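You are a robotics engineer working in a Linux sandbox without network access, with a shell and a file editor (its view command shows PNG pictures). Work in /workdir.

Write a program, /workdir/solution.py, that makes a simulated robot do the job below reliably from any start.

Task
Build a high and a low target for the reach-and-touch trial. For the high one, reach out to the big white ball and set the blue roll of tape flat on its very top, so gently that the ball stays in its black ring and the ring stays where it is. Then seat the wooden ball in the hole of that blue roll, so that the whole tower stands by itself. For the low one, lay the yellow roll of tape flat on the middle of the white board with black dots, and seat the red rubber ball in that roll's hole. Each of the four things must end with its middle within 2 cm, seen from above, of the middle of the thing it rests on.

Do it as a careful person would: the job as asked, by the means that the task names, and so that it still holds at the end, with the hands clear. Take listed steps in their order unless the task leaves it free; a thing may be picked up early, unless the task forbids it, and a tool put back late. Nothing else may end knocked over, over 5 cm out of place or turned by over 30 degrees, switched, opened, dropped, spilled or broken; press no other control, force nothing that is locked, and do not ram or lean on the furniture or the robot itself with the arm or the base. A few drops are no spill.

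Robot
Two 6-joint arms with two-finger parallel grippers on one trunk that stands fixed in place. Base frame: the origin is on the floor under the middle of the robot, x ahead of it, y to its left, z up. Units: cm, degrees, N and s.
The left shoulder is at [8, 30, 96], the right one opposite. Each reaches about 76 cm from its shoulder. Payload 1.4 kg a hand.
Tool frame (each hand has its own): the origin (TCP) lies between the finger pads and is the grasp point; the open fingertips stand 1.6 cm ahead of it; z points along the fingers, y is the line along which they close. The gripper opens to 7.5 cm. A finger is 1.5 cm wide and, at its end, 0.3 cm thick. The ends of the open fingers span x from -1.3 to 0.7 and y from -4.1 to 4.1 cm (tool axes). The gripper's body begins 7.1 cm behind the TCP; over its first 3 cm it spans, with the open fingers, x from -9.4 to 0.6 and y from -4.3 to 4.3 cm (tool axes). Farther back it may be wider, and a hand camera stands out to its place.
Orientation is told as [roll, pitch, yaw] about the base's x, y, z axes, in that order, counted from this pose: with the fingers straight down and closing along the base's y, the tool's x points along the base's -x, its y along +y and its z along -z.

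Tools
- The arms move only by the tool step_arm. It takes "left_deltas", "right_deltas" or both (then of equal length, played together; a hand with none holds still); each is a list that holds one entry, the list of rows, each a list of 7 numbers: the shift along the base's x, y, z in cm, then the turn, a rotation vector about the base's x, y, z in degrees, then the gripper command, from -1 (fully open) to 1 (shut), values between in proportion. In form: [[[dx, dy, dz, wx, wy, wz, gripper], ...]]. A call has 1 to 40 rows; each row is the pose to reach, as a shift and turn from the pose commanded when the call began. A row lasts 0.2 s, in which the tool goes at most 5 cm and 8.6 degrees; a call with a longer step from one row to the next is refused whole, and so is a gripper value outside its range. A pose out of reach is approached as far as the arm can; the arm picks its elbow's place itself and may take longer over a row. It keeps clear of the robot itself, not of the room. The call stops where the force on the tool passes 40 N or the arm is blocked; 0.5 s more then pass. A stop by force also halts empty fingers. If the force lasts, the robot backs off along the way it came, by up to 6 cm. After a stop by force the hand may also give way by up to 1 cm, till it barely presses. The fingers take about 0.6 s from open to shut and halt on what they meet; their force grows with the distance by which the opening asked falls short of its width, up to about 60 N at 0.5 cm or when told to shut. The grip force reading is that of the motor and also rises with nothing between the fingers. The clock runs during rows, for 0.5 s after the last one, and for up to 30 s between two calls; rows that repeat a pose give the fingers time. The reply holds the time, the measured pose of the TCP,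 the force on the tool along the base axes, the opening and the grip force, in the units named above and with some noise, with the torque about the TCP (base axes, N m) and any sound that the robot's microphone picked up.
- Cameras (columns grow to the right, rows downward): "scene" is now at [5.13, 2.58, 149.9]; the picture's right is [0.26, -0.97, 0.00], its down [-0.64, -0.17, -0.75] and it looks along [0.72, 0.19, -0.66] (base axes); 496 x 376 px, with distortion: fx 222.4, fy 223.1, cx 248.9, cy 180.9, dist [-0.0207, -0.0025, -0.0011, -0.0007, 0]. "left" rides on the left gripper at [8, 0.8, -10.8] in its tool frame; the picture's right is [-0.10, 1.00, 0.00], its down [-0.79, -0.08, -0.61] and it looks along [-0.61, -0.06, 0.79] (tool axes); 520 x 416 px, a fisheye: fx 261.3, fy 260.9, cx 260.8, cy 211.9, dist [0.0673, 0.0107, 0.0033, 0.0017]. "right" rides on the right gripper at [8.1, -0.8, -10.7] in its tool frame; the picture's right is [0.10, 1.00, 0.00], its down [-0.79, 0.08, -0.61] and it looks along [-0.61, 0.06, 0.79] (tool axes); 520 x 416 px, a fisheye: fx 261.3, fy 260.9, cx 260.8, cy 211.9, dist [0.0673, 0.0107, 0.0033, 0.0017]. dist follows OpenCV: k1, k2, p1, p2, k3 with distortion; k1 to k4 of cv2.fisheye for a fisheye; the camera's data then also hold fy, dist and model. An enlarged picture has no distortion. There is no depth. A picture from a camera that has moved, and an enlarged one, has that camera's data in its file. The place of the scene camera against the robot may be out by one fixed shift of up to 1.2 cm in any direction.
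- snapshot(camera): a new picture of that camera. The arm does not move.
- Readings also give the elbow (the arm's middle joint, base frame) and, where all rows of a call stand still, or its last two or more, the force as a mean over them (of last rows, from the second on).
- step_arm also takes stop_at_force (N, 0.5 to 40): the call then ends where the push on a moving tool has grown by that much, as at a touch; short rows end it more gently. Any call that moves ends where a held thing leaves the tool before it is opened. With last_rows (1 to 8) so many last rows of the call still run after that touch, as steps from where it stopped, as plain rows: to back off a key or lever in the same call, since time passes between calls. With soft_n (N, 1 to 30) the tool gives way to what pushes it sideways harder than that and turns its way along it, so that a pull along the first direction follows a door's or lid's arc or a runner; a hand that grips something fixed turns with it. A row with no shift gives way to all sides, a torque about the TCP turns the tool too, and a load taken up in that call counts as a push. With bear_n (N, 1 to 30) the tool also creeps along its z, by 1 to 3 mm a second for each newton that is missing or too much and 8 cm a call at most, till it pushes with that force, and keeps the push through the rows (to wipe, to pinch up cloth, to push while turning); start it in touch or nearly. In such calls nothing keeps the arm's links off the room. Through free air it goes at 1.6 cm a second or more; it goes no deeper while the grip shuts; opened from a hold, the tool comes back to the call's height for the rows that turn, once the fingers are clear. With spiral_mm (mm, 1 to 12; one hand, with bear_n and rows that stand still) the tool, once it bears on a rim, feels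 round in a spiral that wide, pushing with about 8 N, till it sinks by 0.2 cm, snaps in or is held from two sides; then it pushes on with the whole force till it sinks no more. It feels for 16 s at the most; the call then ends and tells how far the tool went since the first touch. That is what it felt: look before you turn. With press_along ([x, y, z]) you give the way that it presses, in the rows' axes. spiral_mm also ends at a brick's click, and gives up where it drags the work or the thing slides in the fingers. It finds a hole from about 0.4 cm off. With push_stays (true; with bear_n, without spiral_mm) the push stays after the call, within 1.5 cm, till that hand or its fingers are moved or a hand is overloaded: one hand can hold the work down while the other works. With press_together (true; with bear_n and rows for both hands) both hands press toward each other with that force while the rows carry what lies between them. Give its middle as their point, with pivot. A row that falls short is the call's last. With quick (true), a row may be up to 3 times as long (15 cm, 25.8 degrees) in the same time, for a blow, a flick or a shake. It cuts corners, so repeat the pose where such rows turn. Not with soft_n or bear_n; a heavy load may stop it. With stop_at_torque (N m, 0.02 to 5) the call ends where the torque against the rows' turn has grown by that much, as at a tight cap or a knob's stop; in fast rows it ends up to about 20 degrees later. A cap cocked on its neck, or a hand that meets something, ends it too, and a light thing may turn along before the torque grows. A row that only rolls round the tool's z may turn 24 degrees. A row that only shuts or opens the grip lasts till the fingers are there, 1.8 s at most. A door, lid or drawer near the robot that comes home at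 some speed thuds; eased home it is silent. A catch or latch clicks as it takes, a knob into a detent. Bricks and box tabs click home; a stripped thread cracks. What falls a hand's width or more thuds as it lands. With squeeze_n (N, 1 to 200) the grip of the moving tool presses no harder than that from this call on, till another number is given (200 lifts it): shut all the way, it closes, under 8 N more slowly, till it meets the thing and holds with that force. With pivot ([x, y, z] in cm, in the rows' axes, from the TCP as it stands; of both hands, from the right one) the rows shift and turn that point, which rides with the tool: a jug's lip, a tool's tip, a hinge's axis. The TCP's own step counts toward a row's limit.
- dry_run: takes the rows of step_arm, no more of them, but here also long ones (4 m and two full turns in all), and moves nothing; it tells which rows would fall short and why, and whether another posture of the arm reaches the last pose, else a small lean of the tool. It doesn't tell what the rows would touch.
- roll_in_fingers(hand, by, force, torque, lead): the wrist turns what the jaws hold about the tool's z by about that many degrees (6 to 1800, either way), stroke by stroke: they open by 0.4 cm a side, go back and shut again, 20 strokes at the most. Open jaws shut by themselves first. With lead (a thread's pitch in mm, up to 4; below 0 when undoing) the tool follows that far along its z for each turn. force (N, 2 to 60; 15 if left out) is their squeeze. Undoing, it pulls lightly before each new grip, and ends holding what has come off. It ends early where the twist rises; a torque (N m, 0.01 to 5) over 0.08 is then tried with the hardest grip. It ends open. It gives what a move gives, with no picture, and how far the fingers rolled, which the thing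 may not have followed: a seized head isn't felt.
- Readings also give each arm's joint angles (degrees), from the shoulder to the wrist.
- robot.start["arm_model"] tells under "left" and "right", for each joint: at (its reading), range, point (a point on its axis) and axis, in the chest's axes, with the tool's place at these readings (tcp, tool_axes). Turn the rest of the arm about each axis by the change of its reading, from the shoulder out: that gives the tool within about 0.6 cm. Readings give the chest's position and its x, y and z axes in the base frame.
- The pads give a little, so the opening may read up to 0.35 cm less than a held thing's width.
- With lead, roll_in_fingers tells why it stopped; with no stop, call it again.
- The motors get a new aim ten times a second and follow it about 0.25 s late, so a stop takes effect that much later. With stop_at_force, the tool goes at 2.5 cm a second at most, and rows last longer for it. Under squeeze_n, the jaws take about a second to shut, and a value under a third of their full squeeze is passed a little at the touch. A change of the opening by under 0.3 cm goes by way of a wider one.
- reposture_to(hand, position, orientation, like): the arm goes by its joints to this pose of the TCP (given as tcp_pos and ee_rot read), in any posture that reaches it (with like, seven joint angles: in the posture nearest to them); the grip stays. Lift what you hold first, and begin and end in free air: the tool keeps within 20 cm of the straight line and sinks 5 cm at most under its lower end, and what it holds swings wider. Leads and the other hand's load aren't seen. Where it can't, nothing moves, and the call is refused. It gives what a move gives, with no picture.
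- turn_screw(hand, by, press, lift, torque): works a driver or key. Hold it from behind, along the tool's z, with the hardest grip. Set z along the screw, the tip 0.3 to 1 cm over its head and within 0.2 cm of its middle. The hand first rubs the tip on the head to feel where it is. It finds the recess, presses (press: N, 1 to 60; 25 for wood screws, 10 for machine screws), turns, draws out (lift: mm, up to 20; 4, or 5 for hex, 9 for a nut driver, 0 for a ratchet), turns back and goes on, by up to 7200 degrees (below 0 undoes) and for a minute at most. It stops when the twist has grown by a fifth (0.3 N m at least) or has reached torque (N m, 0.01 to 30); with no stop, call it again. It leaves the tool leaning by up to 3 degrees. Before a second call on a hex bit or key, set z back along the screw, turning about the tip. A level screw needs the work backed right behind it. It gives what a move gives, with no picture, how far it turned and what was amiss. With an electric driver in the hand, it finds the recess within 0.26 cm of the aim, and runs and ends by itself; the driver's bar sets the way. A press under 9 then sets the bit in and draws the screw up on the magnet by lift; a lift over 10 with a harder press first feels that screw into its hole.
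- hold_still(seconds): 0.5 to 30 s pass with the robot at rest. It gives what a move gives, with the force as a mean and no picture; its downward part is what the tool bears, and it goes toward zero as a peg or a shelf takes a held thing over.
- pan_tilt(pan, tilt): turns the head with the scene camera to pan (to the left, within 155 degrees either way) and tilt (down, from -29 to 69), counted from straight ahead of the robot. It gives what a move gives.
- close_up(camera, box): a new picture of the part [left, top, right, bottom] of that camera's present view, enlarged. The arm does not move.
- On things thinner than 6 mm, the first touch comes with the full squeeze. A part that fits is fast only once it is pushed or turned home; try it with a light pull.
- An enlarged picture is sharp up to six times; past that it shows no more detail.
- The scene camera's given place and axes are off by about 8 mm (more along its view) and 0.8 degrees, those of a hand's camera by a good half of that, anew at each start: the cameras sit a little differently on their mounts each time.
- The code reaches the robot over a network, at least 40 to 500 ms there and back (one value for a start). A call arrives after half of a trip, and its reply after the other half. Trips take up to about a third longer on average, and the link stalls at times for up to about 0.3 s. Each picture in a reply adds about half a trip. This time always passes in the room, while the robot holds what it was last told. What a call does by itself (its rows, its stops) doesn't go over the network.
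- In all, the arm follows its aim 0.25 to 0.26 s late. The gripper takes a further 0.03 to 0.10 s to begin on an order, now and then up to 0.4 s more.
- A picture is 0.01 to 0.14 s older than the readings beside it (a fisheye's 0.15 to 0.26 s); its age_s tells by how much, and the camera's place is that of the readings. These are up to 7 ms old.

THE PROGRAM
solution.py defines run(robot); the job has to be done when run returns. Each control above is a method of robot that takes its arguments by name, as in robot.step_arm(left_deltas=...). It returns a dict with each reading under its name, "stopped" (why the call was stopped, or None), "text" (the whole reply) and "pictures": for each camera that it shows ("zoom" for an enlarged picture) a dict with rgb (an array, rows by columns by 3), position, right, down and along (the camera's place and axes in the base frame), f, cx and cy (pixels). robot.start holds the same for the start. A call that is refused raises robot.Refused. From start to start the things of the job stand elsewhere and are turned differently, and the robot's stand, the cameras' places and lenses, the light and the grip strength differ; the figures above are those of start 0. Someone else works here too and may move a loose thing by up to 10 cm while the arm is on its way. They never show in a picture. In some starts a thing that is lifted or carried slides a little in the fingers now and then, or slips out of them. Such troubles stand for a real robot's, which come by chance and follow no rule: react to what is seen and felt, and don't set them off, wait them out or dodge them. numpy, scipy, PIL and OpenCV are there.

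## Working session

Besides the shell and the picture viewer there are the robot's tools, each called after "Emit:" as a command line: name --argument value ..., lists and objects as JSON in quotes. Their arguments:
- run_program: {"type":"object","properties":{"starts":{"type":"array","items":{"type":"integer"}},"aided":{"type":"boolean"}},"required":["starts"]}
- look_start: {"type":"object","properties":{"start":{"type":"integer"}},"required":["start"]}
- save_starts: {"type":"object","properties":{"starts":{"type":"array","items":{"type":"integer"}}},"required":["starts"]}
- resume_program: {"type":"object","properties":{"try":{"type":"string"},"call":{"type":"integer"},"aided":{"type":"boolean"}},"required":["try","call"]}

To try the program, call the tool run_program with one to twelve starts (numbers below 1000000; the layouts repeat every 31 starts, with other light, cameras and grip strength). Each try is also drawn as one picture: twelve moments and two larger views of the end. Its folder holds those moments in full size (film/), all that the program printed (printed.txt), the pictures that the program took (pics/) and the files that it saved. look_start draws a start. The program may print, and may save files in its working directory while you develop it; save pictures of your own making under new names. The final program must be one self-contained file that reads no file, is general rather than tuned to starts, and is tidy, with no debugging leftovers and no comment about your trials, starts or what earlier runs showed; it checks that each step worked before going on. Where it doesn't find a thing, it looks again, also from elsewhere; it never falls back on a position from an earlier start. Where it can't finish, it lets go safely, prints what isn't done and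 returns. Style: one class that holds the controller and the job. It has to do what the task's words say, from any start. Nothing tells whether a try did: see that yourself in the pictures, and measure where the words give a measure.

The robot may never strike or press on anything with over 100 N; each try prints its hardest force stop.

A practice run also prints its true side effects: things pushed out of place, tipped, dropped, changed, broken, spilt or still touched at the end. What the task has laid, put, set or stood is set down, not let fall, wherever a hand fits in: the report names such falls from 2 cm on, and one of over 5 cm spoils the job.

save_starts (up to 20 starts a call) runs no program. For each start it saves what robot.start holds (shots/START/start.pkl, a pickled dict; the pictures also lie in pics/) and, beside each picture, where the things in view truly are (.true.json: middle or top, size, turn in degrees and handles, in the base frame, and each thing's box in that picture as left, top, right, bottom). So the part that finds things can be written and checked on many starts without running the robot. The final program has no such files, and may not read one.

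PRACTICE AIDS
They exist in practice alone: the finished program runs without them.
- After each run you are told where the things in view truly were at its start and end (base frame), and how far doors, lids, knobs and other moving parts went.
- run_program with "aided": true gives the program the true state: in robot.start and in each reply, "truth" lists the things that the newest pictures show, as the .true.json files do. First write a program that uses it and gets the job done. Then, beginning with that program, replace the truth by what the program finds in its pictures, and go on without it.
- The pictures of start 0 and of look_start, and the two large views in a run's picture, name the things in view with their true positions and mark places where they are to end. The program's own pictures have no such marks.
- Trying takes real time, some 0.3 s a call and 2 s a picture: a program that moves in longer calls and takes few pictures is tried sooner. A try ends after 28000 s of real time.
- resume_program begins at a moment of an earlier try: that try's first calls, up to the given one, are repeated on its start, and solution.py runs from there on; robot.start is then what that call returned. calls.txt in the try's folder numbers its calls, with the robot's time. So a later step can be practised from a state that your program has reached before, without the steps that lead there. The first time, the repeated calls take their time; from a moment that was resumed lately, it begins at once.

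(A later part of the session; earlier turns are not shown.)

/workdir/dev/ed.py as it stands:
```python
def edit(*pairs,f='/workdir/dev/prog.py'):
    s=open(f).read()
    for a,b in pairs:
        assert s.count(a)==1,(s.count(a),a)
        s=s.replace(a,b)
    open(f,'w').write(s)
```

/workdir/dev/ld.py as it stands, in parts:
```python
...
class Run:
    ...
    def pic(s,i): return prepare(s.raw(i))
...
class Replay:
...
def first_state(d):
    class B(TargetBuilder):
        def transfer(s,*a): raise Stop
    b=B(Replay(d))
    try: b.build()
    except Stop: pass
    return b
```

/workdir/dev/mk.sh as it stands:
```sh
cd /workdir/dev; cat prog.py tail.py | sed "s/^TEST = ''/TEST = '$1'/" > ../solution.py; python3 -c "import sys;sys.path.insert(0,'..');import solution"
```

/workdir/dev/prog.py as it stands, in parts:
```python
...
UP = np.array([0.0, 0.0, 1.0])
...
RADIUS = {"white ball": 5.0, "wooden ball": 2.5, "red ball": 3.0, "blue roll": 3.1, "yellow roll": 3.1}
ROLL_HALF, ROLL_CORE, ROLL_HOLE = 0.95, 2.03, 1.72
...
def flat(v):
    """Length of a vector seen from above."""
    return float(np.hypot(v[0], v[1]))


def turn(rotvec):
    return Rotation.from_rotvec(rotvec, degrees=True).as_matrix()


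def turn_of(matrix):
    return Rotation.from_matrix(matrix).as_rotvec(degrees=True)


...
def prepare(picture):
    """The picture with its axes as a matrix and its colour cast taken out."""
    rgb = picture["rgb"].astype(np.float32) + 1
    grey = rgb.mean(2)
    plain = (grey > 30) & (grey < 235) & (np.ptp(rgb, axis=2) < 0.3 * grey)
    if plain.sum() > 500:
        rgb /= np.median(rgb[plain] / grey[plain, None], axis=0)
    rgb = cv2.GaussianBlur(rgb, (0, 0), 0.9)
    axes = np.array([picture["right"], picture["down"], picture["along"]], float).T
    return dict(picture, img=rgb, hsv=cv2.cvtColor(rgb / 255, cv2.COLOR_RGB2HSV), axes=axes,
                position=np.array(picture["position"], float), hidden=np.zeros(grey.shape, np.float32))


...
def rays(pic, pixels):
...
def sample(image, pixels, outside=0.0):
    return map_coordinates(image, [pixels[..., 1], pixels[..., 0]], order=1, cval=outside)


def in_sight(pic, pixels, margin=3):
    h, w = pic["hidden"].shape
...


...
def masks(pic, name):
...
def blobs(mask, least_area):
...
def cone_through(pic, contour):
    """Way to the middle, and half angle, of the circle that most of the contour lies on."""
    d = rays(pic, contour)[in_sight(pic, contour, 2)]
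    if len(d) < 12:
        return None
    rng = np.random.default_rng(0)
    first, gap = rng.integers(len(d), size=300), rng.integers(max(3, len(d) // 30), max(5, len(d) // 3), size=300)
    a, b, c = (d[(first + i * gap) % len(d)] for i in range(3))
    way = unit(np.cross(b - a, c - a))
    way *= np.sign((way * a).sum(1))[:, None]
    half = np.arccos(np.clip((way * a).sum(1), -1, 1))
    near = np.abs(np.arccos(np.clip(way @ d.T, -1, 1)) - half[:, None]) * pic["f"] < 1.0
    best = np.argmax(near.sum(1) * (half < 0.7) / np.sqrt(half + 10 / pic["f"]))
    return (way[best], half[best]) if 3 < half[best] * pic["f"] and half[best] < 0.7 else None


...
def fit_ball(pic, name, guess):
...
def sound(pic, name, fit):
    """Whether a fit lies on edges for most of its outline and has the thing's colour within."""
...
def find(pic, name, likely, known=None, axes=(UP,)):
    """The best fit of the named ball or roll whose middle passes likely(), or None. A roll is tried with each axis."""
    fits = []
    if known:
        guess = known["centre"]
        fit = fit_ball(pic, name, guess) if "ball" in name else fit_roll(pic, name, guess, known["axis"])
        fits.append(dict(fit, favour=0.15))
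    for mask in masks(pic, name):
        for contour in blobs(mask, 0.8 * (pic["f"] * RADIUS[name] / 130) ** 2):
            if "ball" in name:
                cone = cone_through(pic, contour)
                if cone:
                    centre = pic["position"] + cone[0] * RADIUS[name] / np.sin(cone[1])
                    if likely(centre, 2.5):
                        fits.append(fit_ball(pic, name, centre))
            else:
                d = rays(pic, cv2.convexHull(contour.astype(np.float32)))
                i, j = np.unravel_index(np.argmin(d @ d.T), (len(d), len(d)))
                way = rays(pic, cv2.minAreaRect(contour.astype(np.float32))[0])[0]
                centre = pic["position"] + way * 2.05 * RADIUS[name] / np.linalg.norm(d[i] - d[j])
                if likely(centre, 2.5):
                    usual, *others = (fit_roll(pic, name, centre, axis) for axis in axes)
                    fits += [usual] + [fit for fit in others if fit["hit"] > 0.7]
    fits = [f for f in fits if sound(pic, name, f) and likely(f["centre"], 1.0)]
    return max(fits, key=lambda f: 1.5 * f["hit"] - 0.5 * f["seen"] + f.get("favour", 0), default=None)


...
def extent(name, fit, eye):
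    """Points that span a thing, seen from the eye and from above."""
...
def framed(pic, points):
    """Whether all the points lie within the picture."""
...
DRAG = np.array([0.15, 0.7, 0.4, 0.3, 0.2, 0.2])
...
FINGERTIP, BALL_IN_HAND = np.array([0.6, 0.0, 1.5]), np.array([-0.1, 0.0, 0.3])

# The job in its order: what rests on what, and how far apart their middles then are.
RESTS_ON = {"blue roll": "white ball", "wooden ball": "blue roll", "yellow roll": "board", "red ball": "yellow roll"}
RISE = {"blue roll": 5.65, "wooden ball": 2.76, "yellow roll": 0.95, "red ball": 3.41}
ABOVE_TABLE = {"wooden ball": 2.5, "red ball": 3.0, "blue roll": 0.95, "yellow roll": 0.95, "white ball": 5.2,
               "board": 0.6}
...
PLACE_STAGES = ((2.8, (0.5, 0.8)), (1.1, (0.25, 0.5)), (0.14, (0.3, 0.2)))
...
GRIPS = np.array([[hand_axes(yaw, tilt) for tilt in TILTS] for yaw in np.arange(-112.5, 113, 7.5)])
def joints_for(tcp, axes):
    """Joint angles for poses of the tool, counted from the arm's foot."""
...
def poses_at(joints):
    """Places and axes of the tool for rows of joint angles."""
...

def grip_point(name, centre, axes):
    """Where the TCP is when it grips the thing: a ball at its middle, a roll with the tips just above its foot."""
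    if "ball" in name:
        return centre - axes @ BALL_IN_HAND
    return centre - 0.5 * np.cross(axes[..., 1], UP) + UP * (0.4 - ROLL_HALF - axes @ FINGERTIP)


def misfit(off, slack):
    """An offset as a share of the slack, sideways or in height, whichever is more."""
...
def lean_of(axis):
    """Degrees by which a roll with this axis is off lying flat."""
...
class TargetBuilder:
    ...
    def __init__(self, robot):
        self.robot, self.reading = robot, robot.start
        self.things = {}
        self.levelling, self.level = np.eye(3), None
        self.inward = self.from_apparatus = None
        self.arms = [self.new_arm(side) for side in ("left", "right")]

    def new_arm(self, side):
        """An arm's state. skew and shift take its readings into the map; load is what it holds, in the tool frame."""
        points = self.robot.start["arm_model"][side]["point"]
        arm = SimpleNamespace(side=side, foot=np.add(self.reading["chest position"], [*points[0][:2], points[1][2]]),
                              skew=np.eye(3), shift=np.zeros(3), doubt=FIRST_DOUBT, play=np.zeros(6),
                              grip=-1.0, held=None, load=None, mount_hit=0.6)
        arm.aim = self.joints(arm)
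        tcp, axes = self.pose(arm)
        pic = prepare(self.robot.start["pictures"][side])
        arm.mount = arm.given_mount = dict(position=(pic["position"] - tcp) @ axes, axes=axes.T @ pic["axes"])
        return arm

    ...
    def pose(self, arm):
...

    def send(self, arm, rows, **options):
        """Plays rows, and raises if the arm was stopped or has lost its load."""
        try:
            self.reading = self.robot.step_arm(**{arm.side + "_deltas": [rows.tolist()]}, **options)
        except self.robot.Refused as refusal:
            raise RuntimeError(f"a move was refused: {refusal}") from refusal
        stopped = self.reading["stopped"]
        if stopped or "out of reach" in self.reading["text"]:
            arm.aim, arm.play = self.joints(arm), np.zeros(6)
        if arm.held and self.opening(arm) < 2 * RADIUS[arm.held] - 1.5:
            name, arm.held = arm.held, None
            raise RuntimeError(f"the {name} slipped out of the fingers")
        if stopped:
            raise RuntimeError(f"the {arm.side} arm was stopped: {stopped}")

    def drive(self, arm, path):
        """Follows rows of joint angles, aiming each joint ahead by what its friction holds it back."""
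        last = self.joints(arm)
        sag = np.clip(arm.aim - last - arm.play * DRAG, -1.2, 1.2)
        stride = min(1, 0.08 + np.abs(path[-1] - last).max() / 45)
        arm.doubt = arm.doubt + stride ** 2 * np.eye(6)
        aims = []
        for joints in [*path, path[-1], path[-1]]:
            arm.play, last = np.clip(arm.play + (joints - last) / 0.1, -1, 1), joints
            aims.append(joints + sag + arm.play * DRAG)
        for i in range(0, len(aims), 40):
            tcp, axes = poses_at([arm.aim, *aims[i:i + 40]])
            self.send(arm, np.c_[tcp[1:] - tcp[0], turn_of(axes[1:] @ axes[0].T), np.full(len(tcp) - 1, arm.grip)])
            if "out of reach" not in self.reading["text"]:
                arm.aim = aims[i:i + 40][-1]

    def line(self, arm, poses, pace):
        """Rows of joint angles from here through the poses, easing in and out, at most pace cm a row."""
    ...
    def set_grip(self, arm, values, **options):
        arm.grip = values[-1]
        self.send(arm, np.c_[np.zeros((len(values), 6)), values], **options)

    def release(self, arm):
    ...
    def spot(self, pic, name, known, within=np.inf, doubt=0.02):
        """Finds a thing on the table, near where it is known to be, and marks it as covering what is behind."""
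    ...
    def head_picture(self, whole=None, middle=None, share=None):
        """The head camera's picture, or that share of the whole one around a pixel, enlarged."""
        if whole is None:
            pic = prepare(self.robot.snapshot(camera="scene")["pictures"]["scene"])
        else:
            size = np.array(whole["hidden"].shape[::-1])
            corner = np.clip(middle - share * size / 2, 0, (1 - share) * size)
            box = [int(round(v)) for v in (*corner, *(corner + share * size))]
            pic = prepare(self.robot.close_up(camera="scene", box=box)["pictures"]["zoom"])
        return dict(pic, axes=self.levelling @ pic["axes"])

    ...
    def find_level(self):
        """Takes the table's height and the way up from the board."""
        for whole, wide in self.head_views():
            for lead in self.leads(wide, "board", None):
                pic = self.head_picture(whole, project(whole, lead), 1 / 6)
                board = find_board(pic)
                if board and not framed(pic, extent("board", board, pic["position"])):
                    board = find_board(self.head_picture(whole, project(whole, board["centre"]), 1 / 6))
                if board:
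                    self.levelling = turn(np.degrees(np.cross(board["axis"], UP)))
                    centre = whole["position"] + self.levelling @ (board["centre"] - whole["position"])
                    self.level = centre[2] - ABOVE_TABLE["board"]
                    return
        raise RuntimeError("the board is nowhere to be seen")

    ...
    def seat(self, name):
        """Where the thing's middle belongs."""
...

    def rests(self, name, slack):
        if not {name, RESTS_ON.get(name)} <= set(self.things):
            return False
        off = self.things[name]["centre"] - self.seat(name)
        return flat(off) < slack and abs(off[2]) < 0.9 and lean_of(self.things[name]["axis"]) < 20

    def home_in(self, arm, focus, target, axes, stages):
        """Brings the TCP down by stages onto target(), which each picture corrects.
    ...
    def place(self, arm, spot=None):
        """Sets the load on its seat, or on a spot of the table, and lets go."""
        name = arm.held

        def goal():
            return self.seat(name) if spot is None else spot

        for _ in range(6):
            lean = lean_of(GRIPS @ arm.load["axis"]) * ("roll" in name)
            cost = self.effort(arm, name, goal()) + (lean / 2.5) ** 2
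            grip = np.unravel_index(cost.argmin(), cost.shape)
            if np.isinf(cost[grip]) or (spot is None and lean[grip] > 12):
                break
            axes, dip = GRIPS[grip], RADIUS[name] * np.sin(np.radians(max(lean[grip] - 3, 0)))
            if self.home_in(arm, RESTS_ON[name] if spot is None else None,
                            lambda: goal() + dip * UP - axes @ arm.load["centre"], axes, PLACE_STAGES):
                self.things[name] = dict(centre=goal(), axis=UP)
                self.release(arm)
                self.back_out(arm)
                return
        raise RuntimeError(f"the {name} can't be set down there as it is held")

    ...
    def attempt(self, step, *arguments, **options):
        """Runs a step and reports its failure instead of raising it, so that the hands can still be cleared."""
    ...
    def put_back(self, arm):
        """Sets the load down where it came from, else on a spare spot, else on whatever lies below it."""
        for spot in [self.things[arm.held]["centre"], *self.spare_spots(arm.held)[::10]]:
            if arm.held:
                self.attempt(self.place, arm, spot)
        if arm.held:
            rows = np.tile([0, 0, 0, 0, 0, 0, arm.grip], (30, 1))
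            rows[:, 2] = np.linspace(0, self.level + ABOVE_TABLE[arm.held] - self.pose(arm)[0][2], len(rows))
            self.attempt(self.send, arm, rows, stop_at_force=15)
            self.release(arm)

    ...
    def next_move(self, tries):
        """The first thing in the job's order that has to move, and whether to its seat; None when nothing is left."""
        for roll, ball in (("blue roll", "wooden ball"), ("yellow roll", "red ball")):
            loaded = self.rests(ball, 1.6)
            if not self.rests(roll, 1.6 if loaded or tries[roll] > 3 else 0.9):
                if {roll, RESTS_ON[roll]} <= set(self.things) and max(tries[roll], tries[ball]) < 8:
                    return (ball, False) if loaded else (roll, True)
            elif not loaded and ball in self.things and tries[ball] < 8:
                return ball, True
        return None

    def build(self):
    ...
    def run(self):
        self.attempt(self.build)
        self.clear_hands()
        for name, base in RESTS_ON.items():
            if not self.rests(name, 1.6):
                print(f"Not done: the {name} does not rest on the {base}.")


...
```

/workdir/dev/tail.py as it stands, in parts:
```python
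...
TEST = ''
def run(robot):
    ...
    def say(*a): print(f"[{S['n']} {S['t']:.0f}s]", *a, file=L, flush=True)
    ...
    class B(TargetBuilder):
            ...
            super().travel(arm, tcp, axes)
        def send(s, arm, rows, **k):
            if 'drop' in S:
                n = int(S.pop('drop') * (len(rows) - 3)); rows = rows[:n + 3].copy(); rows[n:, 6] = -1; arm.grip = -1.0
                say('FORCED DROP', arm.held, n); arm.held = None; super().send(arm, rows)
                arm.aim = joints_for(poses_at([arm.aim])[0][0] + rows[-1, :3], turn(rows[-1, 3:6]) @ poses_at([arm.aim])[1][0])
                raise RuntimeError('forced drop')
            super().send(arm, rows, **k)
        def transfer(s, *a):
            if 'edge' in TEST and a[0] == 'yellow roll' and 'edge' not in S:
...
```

```bash
cd /workdir; cat dev/ld.py; sed -n 44,68p runs/013_start118/calls.txt | cut -c1-150
```

```text
from prog import *
import pickle,glob,json,os
from PIL import Image
np.set_printoptions(precision=2,suppress=True,linewidth=220)
class Run:
    def __init__(s,d):
        s.d=d=('/workdir/runs/'+d);s.C=pickle.load(open(d+'/calls.pkl','rb'))
        fs=sorted((f for f in glob.glob(d+'/pics/*.png') if not os.path.basename(f).startswith('000')),key=lambda f:int(os.path.basename(f).split('_')[0]))
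        s.file=dict(zip([i for i,c in enumerate(s.C,1) if c[0] in('snapshot','close_up')],fs))
    def raw(s,i):
        f=s.file[i];return dict(json.load(open(f[:-4]+'.json')),rgb=np.array(Image.open(f).convert('RGB')))
    def pic(s,i): return prepare(s.raw(i))
if __name__=='__main__':
    import sys,sheet
    r=Run(sys.argv[1]);sheet.sheet([r.file[int(i)] for i in sys.argv[4:]],'/workdir/pics/a.png',int(sys.argv[2]),float(sys.argv[3]))
class Replay:
    Refused=ValueError
    def __init__(s,d):
        s.r=Run(d);s.i=0
        f=s.r.d+'/start.pkl'
        s.start=pickle.load(open(f if os.path.exists(f) else f'/workdir/shots/{d.split("start")[1]}/start.pkl','rb'))
    def __getattr__(s,name):
        def f(**k):
            s.i+=1;n,kk,r=s.r.C[s.i-1];assert n==name,(s.i,n,name)
            if s.i in s.r.file: r=dict(r,pictures={'zoom' if n=='close_up' else k['camera']:s.r.raw(s.i)})
            return r
        return f
class Stop(BaseException): pass
def first_state(d):
    class B(TargetBuilder):
        def transfer(s,*a): raise Stop
    b=B(Replay(d))
    try: b.build()
    except Stop: pass
    return b
44 82.4 s step_arm
45 82.6 s snapshot
46 84.6 s step_arm
47 88.3 s step_arm
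48 90.0 s step_arm
49 95.3 s step_arm
50 96.5 s pan_tilt
51 96.7 s snapshot
52 97.0 s close_up
53 97.3 s close_up
54 97.7 s close_up
55 98.1 s close_up
56 98.6 s close_up
57 99.0 s close_up
58 99.6 s close_up
59 101.2 s pan_tilt
60 101.4 s snapshot
61 101.8 s close_up
62 102.1 s close_up
63 104.1 s pan_tilt
64 104.4 s snapshot
65 104.8 s close_up
66 105.1 s close_up
67 110.5 s step_arm
68 110.8 s snapshot
```

```bash
cd /workdir/dev; python3 ld.py 013_start118 4 0.7 52 53 54 55 56 57 58 61 62 65 66
```

```text
(no output)
```

View /workdir/pics/a.png

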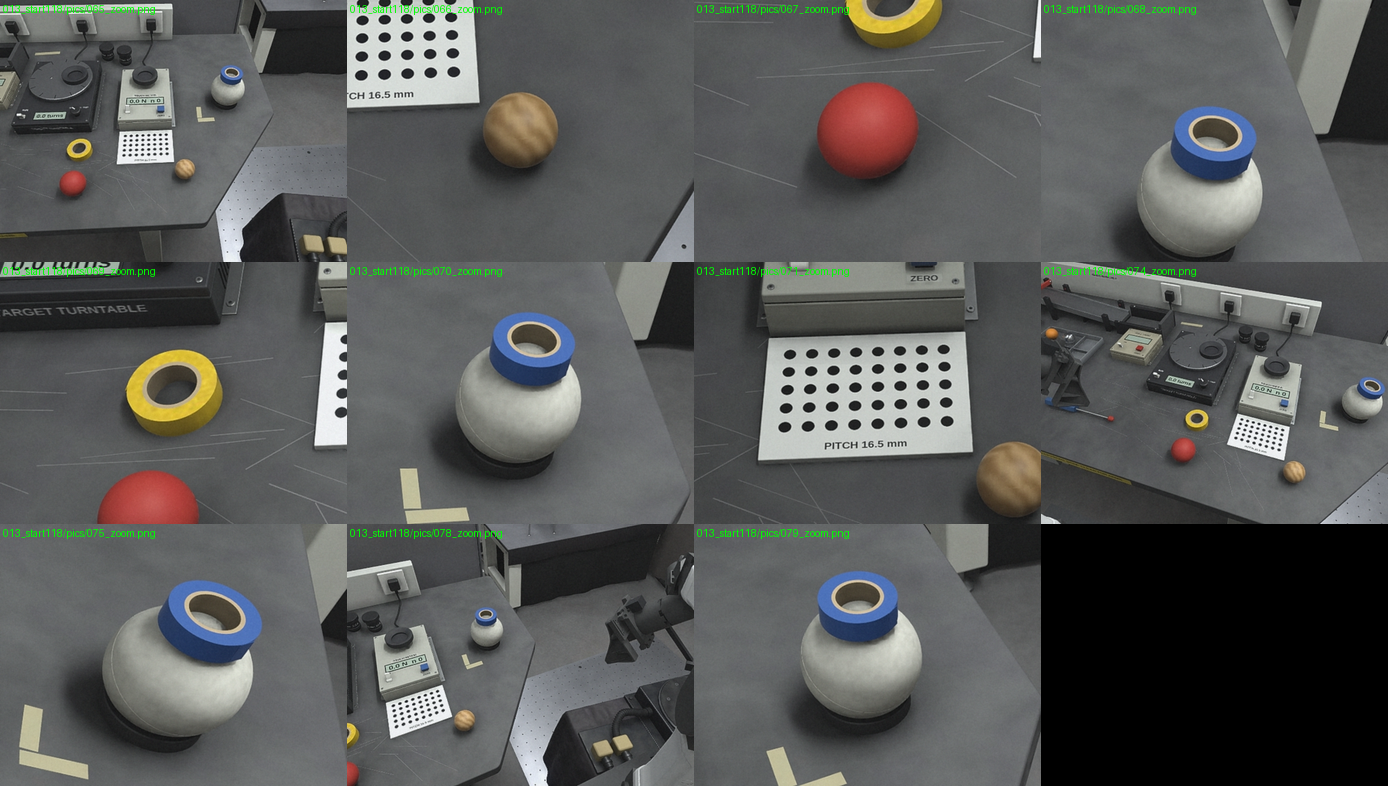

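```bash
cd /workdir/dev; cat > t1.py <<'E'
from ld import *
b=first_state('013_start118');r=Run('013_start118')
print(b.things['white ball']['centre'])
out=[]
for i in (55,57,62,66):
  for known in (dict(centre=np.array([66.7,-21.24,91.8]),axis=UP),None,b.things['white ball']):
    p=r.pic(i);p=dict(p,axes=b.levelling@p['axes'])
    for n in ABOVE_TABLE:
        f=b.spot(p,n,known if n=='white ball' else (dict(centre=np.array([66.7,-21.24,97.4]),axis=UP) if n=='blue roll' else b.things[n]))
        if f: print(i,n,f['centre'],round(f.get('seen',1),2),round(f.get('hit',1),2),framed(p,extent(n,f,p['position'])),end=' | ')
    print()
E
python3 t1.py
```

```text
[ 66.37 -21.11  91.21]
55 blue roll [ 66.24 -21.28  96.76] 1.0 0.99 True | 
55 blue roll [ 66.24 -21.28  96.76] 1.0 0.99 True | 
55 blue roll [ 66.24 -21.28  96.76] 1.0 0.99 True | 55 white ball [ 66.22 -21.09  91.34] 0.76 0.64 True | 
57 blue roll [ 66.48 -21.35  96.58] 1.0 0.99 True | 
57 blue roll [ 66.48 -21.35  96.58] 1.0 0.99 True | 
57 blue roll [ 66.48 -21.35  96.58] 1.0 0.99 True | 57 white ball [ 66.22 -21.09  91.34] 0.76 0.67 True | 
62 blue roll [ 65.58 -21.71  96.8 ] 1.0 0.98 True | 
62 blue roll [ 65.58 -21.71  96.8 ] 1.0 0.98 True | 
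62 blue roll [ 65.58 -21.71  96.8 ] 1.0 0.98 True | 
66 blue roll [ 66.87 -20.91  97.  ] 1.0 0.99 True | 66 white ball [ 66.89 -20.71  91.58] 0.77 0.68 True | 
66 blue roll [ 66.87 -20.91  97.  ] 1.0 0.99 True | 66 white ball [ 66.89 -20.71  91.58] 0.77 0.68 True | 
66 blue roll [ 66.87 -20.91  97.  ] 1.0 0.99 True | 66 white ball [ 66.88 -20.7   91.59] 0.77 0.67 True | 
```

```bash
cd /workdir/dev; cat > t1.py <<'E'
from ld import *
b=first_state('013_start118');r=Run('013_start118')
print('lev',turn_of(b.levelling))
W={i:r.pic(i) for i in (51,60,64)}
M=W[51]['axes'].T@b.levelling@W[51]['axes']
for w,i in ((51,55),(51,57),(60,62),(64,66)):
    p=r.pic(i);A=W[w]['axes'];p=dict(p,axes=A@M@A.T@p['axes'])
    print(p['position'],end=' ')
    f=b.spot(p,'blue roll',None);print(i,f['centre'],f['axis'])
    for mask in masks(p,'white ball'):
        for c in blobs(mask,0.8*(p['f']*5/130)**2):
            cone=cone_through(p,c)
            if cone:
                g=p['position']+cone[0]*5/np.sin(cone[1]);f=fit_ball(p,'white ball',g)
                print('   ',cv2.contourArea(c.astype(np.float32)),g,f['centre'],round(f['seen'],2),round(f['hit'],2),sound(p,'white ball',f))
    if i==57: cv2.imwrite('/workdir/pics/a.png',cv2.resize(np.hstack([m*200+p['hidden']*55 for m in masks(p,'white ball')]).astype(np.uint8),None,fx=.55,fy=.55))
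E
python3 t1.py
```

```text
lev [-0.75 -1.04  0.  ]
[  4.29  -0.48 148.19] 55 [ 66.16 -21.26  96.84] [-0.05 -0.02  1.  ]
    166379.0 [ 71.9  -22.55  86.14] [ 71.32 -22.39  86.49] 0.74 0.39 False
    50049.5 [ 64.49 -20.49 100.76] [ 64.49 -20.49 100.76] 0.0 0.0 False
    10700.0 [207.15 -91.74  -3.42] [191.11 -84.54   9.  ] 1.0 0.29 False
    10381.0 [ 55.64 -18.31 104.79] [ 55.23 -18.12 105.12] 1.0 0.17 False
    4615.0 [126.96 -46.01  36.81] [127.01 -46.2   36.77] 0.69 0.31 False
[  4.29  -0.48 148.19] 57 [ 66.16 -21.26  96.83] [-0.05 -0.01  1.  ]
    178269.0 [ 48.14 -23.73 105.  ] [ 47.48 -23.38 105.69] 0.64 0.09 False
    54352.5 [ 73.97 -23.12  84.87] [ 73.66 -23.08  85.13] 0.73 0.34 False
    3494.5 [143.43 -35.57  -0.73] [143.43 -35.57  -0.73] 0.0 0.0 False
    10437.0 [ 55.11 -18.06 105.33] [ 54.   -17.76 106.44] 1.0 0.16 False
    5378.0 [ 509.33 -235.88 -259.17] [ 454.96 -211.04 -215.75] 1.0 0.51 False
    3118.0 [ 98.36 -23.54  47.13] [ 96.33 -23.19  49.23] 0.89 0.11 False
    4564.5 [122.96 -44.32  40.65] [122.31 -44.19  41.25] 0.68 0.28 False
[  4.32   2.9  148.82] 62 [ 65.75 -21.37  96.83] [-0.04 -0.02  1.  ]
    183127.5 [ 234.44 -117.76  -38.98] [ 234.44 -117.76  -38.98] 0.0 0.0 False
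    54204.5 [152.81 -73.46  15.3 ] [142.6  -67.75  24.04] 1.0 0.07 False
    5252.5 [178.05 -49.19 -53.41] [187.96 -51.83 -64.09] 1.0 0.13 False
    13332.5 [ 54.88 -17.62 105.37] [ 52.97 -16.85 107.31] 1.0 0.17 False
    5309.0 [100.62 -45.45  79.51] [ 99.16 -44.54  80.91] 0.31 0.13 False
    3723.5 [123.86 -33.06  15.76] [123.48 -32.92  16.29] 1.0 0.23 False
    5770.5 [126.08 -49.68  36.08] [125.13 -49.31  36.94] 0.69 0.24 False
[  3.98  -3.81 148.82] 66 [ 66.55 -21.26  96.75] [-0.05 -0.02  1.  ]
    177553.0 [ 41.87 -23.32 110.56] [ 30.6  -17.96 120.07] 0.4 0.09 False
    55077.0 [ 76.97 -23.19  82.48] [ 76.11 -23.04  83.15] 0.73 0.3 False
    9977.0 [ 67.94 -21.51  90.16] [ 66.53 -21.08  91.33] 0.77 0.68 True
    3305.0 [209.72 -92.11 -13.33] [188.53 -82.85   3.47] 1.0 0.36 False
    4399.5 [122.49 -40.68  41.29] [121.74 -40.58  42.  ] 0.68 0.32 False
```

View /workdir/pics/a.png

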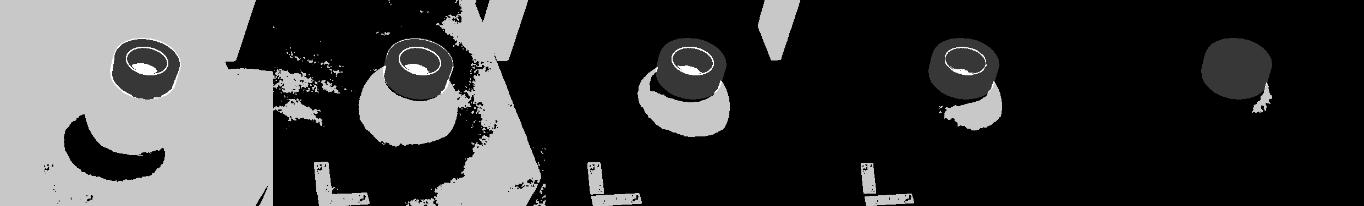

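```bash
cd /workdir/dev; cat > t2.py <<'E'
from ld import *
import prog,sys
from multiprocessing import Pool
old=prog.cone_through
def mk(th):
    def f(pic,contour):
        if 'steep' not in pic: pic['steep']=np.hypot(*np.gradient(pic['img'],axis=(0,1))).max(2)
        return old(pic,contour[sample(pic['steep'],contour)>th]) if (sample(pic['steep'],contour)>th).sum()>3 else None
    return f
def job(d):
    res=[]
    class B(TargetBuilder):
        def spot(s,pic,name,known,*a):
            if 'ball' not in name: return super().spot(pic,name,known,*a)
            h=pic['hidden'].copy();prog.cone_through=old
            f=super().spot(pic,name,known,*a);row=[]
            for th in (None,2,3.5,6):
                prog.cone_through=old if th is None else mk(th)
                g=super().spot(dict(pic,hidden=h.copy()),name,None,*a)
                row.append(0 if not g else (1 if f and np.linalg.norm(g['centre']-f['centre'])<.04*np.linalg.norm(f['centre']-pic['position']) else 2))
            prog.cone_through=old
            res.append((name,pic.get('model')=='fisheye',bool(f),row,d,s.robot.i));return f
    b=B(Replay(d))
    try: b.build()
    except BaseException as e: pass
    return res
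if __name__=='__main__':
    ds=sorted(os.path.basename(x) for x in glob.glob('/workdir/runs/011*')+glob.glob('/workdir/runs/012*')+glob.glob('/workdir/runs/013*'))
    R=sum(Pool(2).map(job,ds),[]);pickle.dump(R,open('t2.pkl','wb'))
    for n in ('white ball','red ball','wooden ball'):
        for fe in (0,1):
            a=np.array([r[3] for r in R if r[0]==n and r[1]==fe and r[2]]);z=np.array([r[3] for r in R if r[0]==n and r[1]==fe and not r[2]])
            print(n,fe,len(a),'found',(a==1).sum(0),'other',(a==2).sum(0),'| unseen',len(z),(z==2).sum(0))
E
time timeout 560 python3 t2.py 2>&1 | grep -v Trouble
```

```text
white ball 0 57 found [42 45 43 57] other [0 4 2 0] | unseen 95 [0 3 3 1]
white ball 1 140 found [75 81 78 84] other [29 33 36 36] | unseen 92 [24 32 32 34]
red ball 0 56 found [56 56 56 56] other [0 0 0 0] | unseen 96 [0 0 0 0]
red ball 1 80 found [75 75 74 76] other [5 5 6 4] | unseen 132 [1 1 1 1]
wooden ball 0 79 found [78 78 78 78] other [1 1 1 1] | unseen 73 [0 0 0 0]
wooden ball 1 88 found [77 78 81 80] other [5 5 5 4] | unseen 119 [1 2 0 0]
real	4m26.911s
user	8m15.329s
sys	0m2.933s
```

```bash
cd /workdir; cat > dev/t3.py <<'E'
import sys,re,numpy as np
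np.set_printoptions(precision=1,suppress=True,linewidth=200)
A={0:[],1:[]}
for d in sys.argv[1:]:
    T=re.sub(r' +',' ',open(d+'/log.txt').read())
    for blk in T.split('SURVEY')[1:]:
        S={}
        for l in blk.split('\n')[1:7]:
            m=re.search(r'\] (\w+ \w+) \[(.*?)\] ax \[(.*?)\] hit (\S+) \(.err., array\(\[(.*?)\]',l)
            if m:S[m[1]]=(np.array(m[2].split(),float),np.array(m[3].split(),float),np.array(m[5].split(','),float))
        if len(S)<5: continue
        w,b,o=S['white ball'],S['blue roll'],S['wooden ball']
        if b[0][2]-w[0][2]<5: continue
        ld=o[0][2]-w[0][2]>7
        top,h=(o,8.41) if ld else (b,5.65)
        true=((top[0]-top[2])-(w[0]-w[2]))[:2]/h
        A[int(ld)].append(np.degrees(np.r_[true,b[1]-true,(b[0]-w[0])[:2]/5.65-true,(top[0]-w[0])[:2]/h-true]))
for k,a in A.items():
    a=np.array(a);print(k,len(a),'true|axis|roll off|top off\n',a.mean(0),'\n',a.std(0),'\n',np.abs(a).max(0),'\n',np.sort(np.hypot(a[:,0],a[:,1]))[::-1][:20])
E
python3 dev/t3.py runs/010* runs/011* runs/012* runs/013_start119 runs/013_start121
```

```text
0 25 true|axis|roll off|top off
 [-0.6 -0.  -0.2  0.2 -0.1  0.  -0.1  0. ] 
 [1.  1.5 0.3 0.3 0.3 0.3 0.3 0.3] 
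 [2.  4.1 0.9 0.7 0.6 0.5 0.6 0.5] 
 [4.2 2.3 2.3 2.2 2.1 2.1 2.  2.  2.  2.  2.  2.  1.9 1.9 1.5 1.5 1.5 1.4 1.4 1.4]
1 68 true|axis|roll off|top off
 [ 0.1  0.5 -1.   0.1 -0.3 -0.1 -0.5 -0. ] 
 [1.6 1.5 0.4 0.4 0.4 0.2 0.4 0.2] 
 [4.8 3.5 2.  1.4 0.9 0.4 1.8 0.5] 
 [5.2 5.2 5.1 3.7 3.7 3.7 3.6 2.7 2.7 2.7 2.5 2.5 2.5 2.5 2.5 2.5 2.5 2.5 2.5 2.5]
```

```bash
cd /workdir/dev; cat > e.py <<'E'
from ed import edit
edit(
("""                position=np.array(picture["position"], float), hidden=np.zeros(grey.shape, np.float32))""",
 """                steep=np.hypot(*np.gradient(rgb, axis=(0, 1))).max(2),
                position=np.array(picture["position"], float), hidden=np.zeros(grey.shape, np.float32))"""),
("""    d = rays(pic, contour)[in_sight(pic, contour, 2)]
    if len(d) < 12:
        return None
""","""    contour = contour[in_sight(pic, contour, 2)]
    if len(contour) < 12:
        return None
    d = rays(pic, contour)
"""),
("""                cone = cone_through(pic, contour)
                if cone:
                    centre = pic["position"] + cone[0] * RADIUS[name] / np.sin(cone[1])
""","""                cones = [cone_through(pic, contour[sample(pic["steep"], contour) >= least]) for least in (0, 6)]
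                for way, half in filter(None, cones):
                    centre = pic["position"] + way * RADIUS[name] / np.sin(half)
"""),
("""ABOVE_TABLE = {""","""SEAT_SLACK = {"blue roll": 0.42, "wooden ball": 1.6, "yellow roll": 1.5, "red ball": 1.6}
ABOVE_TABLE = {"""),
("""# The job in its order: what rests on what, and how far apart their middles then are.
""","""# The job in its order: what rests on what, how far above it, and how far aside at most. The blue roll gets
# little slack because it tilts as it leaves the top of the white ball.
"""),
("self.levelling, self.level = np.eye(3), None","self.head_skew, self.level = np.eye(3), None"),
("""        return dict(pic, axes=self.levelling @ pic["axes"])""",
 """        head = (whole or pic)["axes"]
        return dict(pic, axes=head @ self.head_skew @ head.T @ pic["axes"])"""),
("""                    self.levelling = turn(np.degrees(np.cross(board["axis"], UP)))
                    centre = whole["position"] + self.levelling @ (board["centre"] - whole["position"])
""","""                    levelling = turn(np.degrees(np.cross(board["axis"], UP)))
                    centre = whole["position"] + levelling @ (board["centre"] - whole["position"])
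                    self.head_skew = whole["axes"].T @ levelling @ whole["axes"]
"""),
("""        for i in range(0, len(aims), 40):
            tcp, axes = poses_at([arm.aim, *aims[i:i + 40]])
            self.send(arm, np.c_[tcp[1:] - tcp[0], turn_of(axes[1:] @ axes[0].T), np.full(len(tcp) - 1, arm.grip)])
            if "out of reach" not in self.reading["text"]:
                arm.aim = aims[i:i + 40][-1]
""","""        for i in range(0, len(aims), 40):
            self.send(arm, aims[i:i + 40], arm.grip)
"""),
("""    def send(self, arm, rows, **options):
        \"\"\"Plays rows, and raises if the arm was stopped or has lost its load.\"\"\"
        try:
""","""    def send(self, arm, aims, grips, **options):
        \"\"\"Plays rows of joint aims and gripper commands, and raises if the arm was stopped or has lost its load.\"\"\"
        tcp, axes = poses_at([arm.aim, *aims])
        rows = np.c_[tcp[1:] - tcp[0], turn_of(axes[1:] @ axes[0].T), np.broadcast_to(grips, len(aims))]
        try:
"""),
("""        stopped = self.reading["stopped"]
""","""        arm.aim, stopped = aims[-1], self.reading["stopped"]
"""),
("""        arm.grip = values[-1]
        self.send(arm, np.c_[np.zeros((len(values), 6)), values], **options)
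""","""        \"\"\"Moves the fingers. The lead against friction is taken back first, or the hand would creep on meanwhile.\"\"\"
        aim, grips = arm.aim - arm.play * DRAG, [arm.grip, *values]
        arm.play, arm.grip = np.zeros(6), values[-1]
        self.send(arm, [aim] * len(grips), grips, **options)
"""),
("""            rows = np.tile([0, 0, 0, 0, 0, 0, arm.grip], (30, 1))
            rows[:, 2] = np.linspace(0, self.level + ABOVE_TABLE[arm.held] - self.pose(arm)[0][2], len(rows))
            self.attempt(self.send, arm, rows, stop_at_force=15)
""","""            tcp, axes = self.pose(arm)
            path = self.line(arm, [(np.array([*tcp[:2], self.level + ABOVE_TABLE[arm.held]]), axes)], 1.2)
            self.attempt(self.drive, arm, path, stop_at_force=15)
"""),
("def drive(self, arm, path):","def drive(self, arm, path, **options):"),
("self.send(arm, aims[i:i + 40], arm.grip)","self.send(arm, aims[i:i + 40], arm.grip, **options)"),
("""            axes, dip = GRIPS[grip], RADIUS[name] * np.sin(np.radians(max(lean[grip] - 3, 0)))
            if self.home_in(arm, RESTS_ON[name] if spot is None else None,
                            lambda: goal() + dip * UP - axes @ arm.load["centre"], axes, PLACE_STAGES):
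""","""            axes = GRIPS[grip]
            if self.home_in(arm, RESTS_ON[name] if spot is None else None, target, axes, PLACE_STAGES):
"""),
("""            return self.seat(name) if spot is None else spot

""","""            return self.seat(name) if spot is None else spot

        def target():
            \"\"\"The TCP's place, raised so that no fingertip, and no edge of a leaning roll, presses on what is below.\"\"\"
            if "roll" in name:
                lift = RADIUS[name] * np.sin(np.radians(max(lean_of(axes @ arm.load["axis"]) - 3, 0)))
            else:
                gap = RISE[name] - ROLL_HALF + (axes @ (FINGERTIP - arm.load["centre"]))[2]
                lift = max(0.15, 0.45 - gap) if spot is None else 0
            return goal() + lift * UP - axes @ arm.load["centre"]

"""),
("""    def rests(self, name, slack):
""","""    def rests(self, name, share=1.0):
        \"\"\"Whether the thing lies on its seat, within that share of its slack.\"\"\"
"""),
("""        return flat(off) < slack and abs(off[2]) < 0.9 and lean_of(self.things[name]["axis"]) < 20""",
 """        return misfit(off, (share * SEAT_SLACK[name], 0.9)) < 1 and lean_of(self.things[name]["axis"]) < 20"""),
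("""            loaded = self.rests(ball, 1.6)
            if not self.rests(roll, 1.6 if loaded or tries[roll] > 3 else 0.9):""",
"""            loaded = self.rests(ball)
            if not self.rests(roll, (0.95 if loaded else 0.55) + 0.06 * tries[roll]):"""),
("""            if not self.rests(name, 1.6):
                print(f"Not done: the {name} does not rest on the {base}.")""",
"""            if not self.rests(name, 1.25):
                print(f"Not done: the {name} does not rest on the middle of the {base}.")"""),
("""        for joints in [*path, path[-1], path[-1]]:
            arm.play, last = np.clip(arm.play + (joints - last) / 0.1, -1, 1), joints
            aims.append(joints + sag + arm.play * DRAG)
""","""        for joints in [*path, path[-1], path[-1]]:
            arm.play = np.clip(arm.play + (joints - last) / 0.1, -1, 1)
            steps = np.linspace(last, joints, int(np.abs(joints - last).max() / 7) + 2)[1:]
            aims.extend(steps + sag + arm.play * DRAG)
            last = joints
"""),
)
E
cat ed.py; python3 e.py; grep -n "def drive" -A16 prog.py
```

```text
def edit(*pairs,f='/workdir/dev/prog.py'):
    s=open(f).read()
    for a,b in pairs:
        assert s.count(a)==1,(s.count(a),a)
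        s=s.replace(a,b)
    open(f,'w').write(s)
636:    def drive(self, arm, path, **options):
637-        """Follows rows of joint angles, aiming each joint ahead by what its friction holds it back."""
638-        last = self.joints(arm)
639-        sag = np.clip(arm.aim - last - arm.play * DRAG, -1.2, 1.2)
640-        stride = min(1, 0.08 + np.abs(path[-1] - last).max() / 45)
641-        arm.doubt = arm.doubt + stride ** 2 * np.eye(6)
642-        aims = []
643-        for joints in [*path, path[-1], path[-1]]:
644-            arm.play = np.clip(arm.play + (joints - last) / 0.1, -1, 1)
645-            steps = np.linspace(last, joints, int(np.abs(joints - last).max() / 7) + 2)[1:]
646-            aims.extend(steps + sag + arm.play * DRAG)
647-            last = joints
648-        for i in range(0, len(aims), 40):
649-            self.send(arm, aims[i:i + 40], arm.grip, **options)
650-
651-    def line(self, arm, poses, pace):
652-        """Rows of joint angles from here through the poses, easing in and out, at most pace cm a row."""
```

```bash
cd /workdir/dev; cat > e.py <<'E'
from ed import edit
edit(
("""            arm.play = np.clip(arm.play + (joints - last) / 0.1, -1, 1)
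            steps = np.linspace(last, joints, int(np.abs(joints - last).max() / 7) + 2)[1:]
            aims.extend(steps + sag + arm.play * DRAG)
            last = joints
""","""            arm.play, last = np.clip(arm.play + (joints - last) / 0.1, -1, 1), joints
            aims.append(joints + sag + arm.play * DRAG)
"""),
("for joints in [*path, path[-1], path[-1]]:","for joints in [*short_steps([last, *path]), path[-1], path[-1]]:"),
("""def grip_point(name""","""def short_steps(path):
    \"\"\"The rows of joint angles after the first, with more put in wherever the tool would step too far.\"\"\"
    tcp, axes = poses_at(path)
    shifts, turns = np.diff(tcp, axis=0), turn_of(axes[1:] @ np.swapaxes(axes[:-1], 1, 2))
    counts = np.maximum(np.linalg.norm(shifts, axis=1) / 3.4, np.linalg.norm(turns, axis=1) / 6).astype(int)
    return np.vstack([np.linspace(a, b, count + 2)[1:] for a, b, count in zip(path, path[1:], counts)])


def grip_point(name"""),
)
edit(("""        def send(s, arm, rows, **k):
            if 'drop' in S:
                n = int(S.pop('drop') * (len(rows) - 3)); rows = rows[:n + 3].copy(); rows[n:, 6] = -1; arm.grip = -1.0
                say('FORCED DROP', arm.held, n); arm.held = None; super().send(arm, rows)
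                arm.aim = joints_for(poses_at([arm.aim])[0][0] + rows[-1, :3], turn(rows[-1, 3:6]) @ poses_at([arm.aim])[1][0])
                raise RuntimeError('forced drop')
            super().send(arm, rows, **k)
""","""        def send(s, arm, aims, grips, **k):
            if 'drop' in S:
                n = int(S.pop('drop') * (len(aims) - 3)); arm.grip = -1.0
                say('FORCED DROP', arm.held, n); arm.held = None; super().send(arm, aims[:n + 3], [1] * n + [-1] * 3)
                raise RuntimeError('forced drop')
            super().send(arm, aims, grips, **k)
        def next_move(s, tries):
            if 'redo' in TEST and s.rests('wooden ball') and 'redo' not in S:
                S['redo'] = 1; say('FORCED REDO'); return 'wooden ball', False
            if S.get('redo') == 1:
                S['redo'] = 2; return 'blue roll', True
            return super().next_move(tries)
"""),f='/workdir/dev/tail.py')
E
python3 e.py; sh mk.sh redo; awk 'length>120{print FILENAME": "FNR}' prog.py
```

```text
prog.py: 557
```

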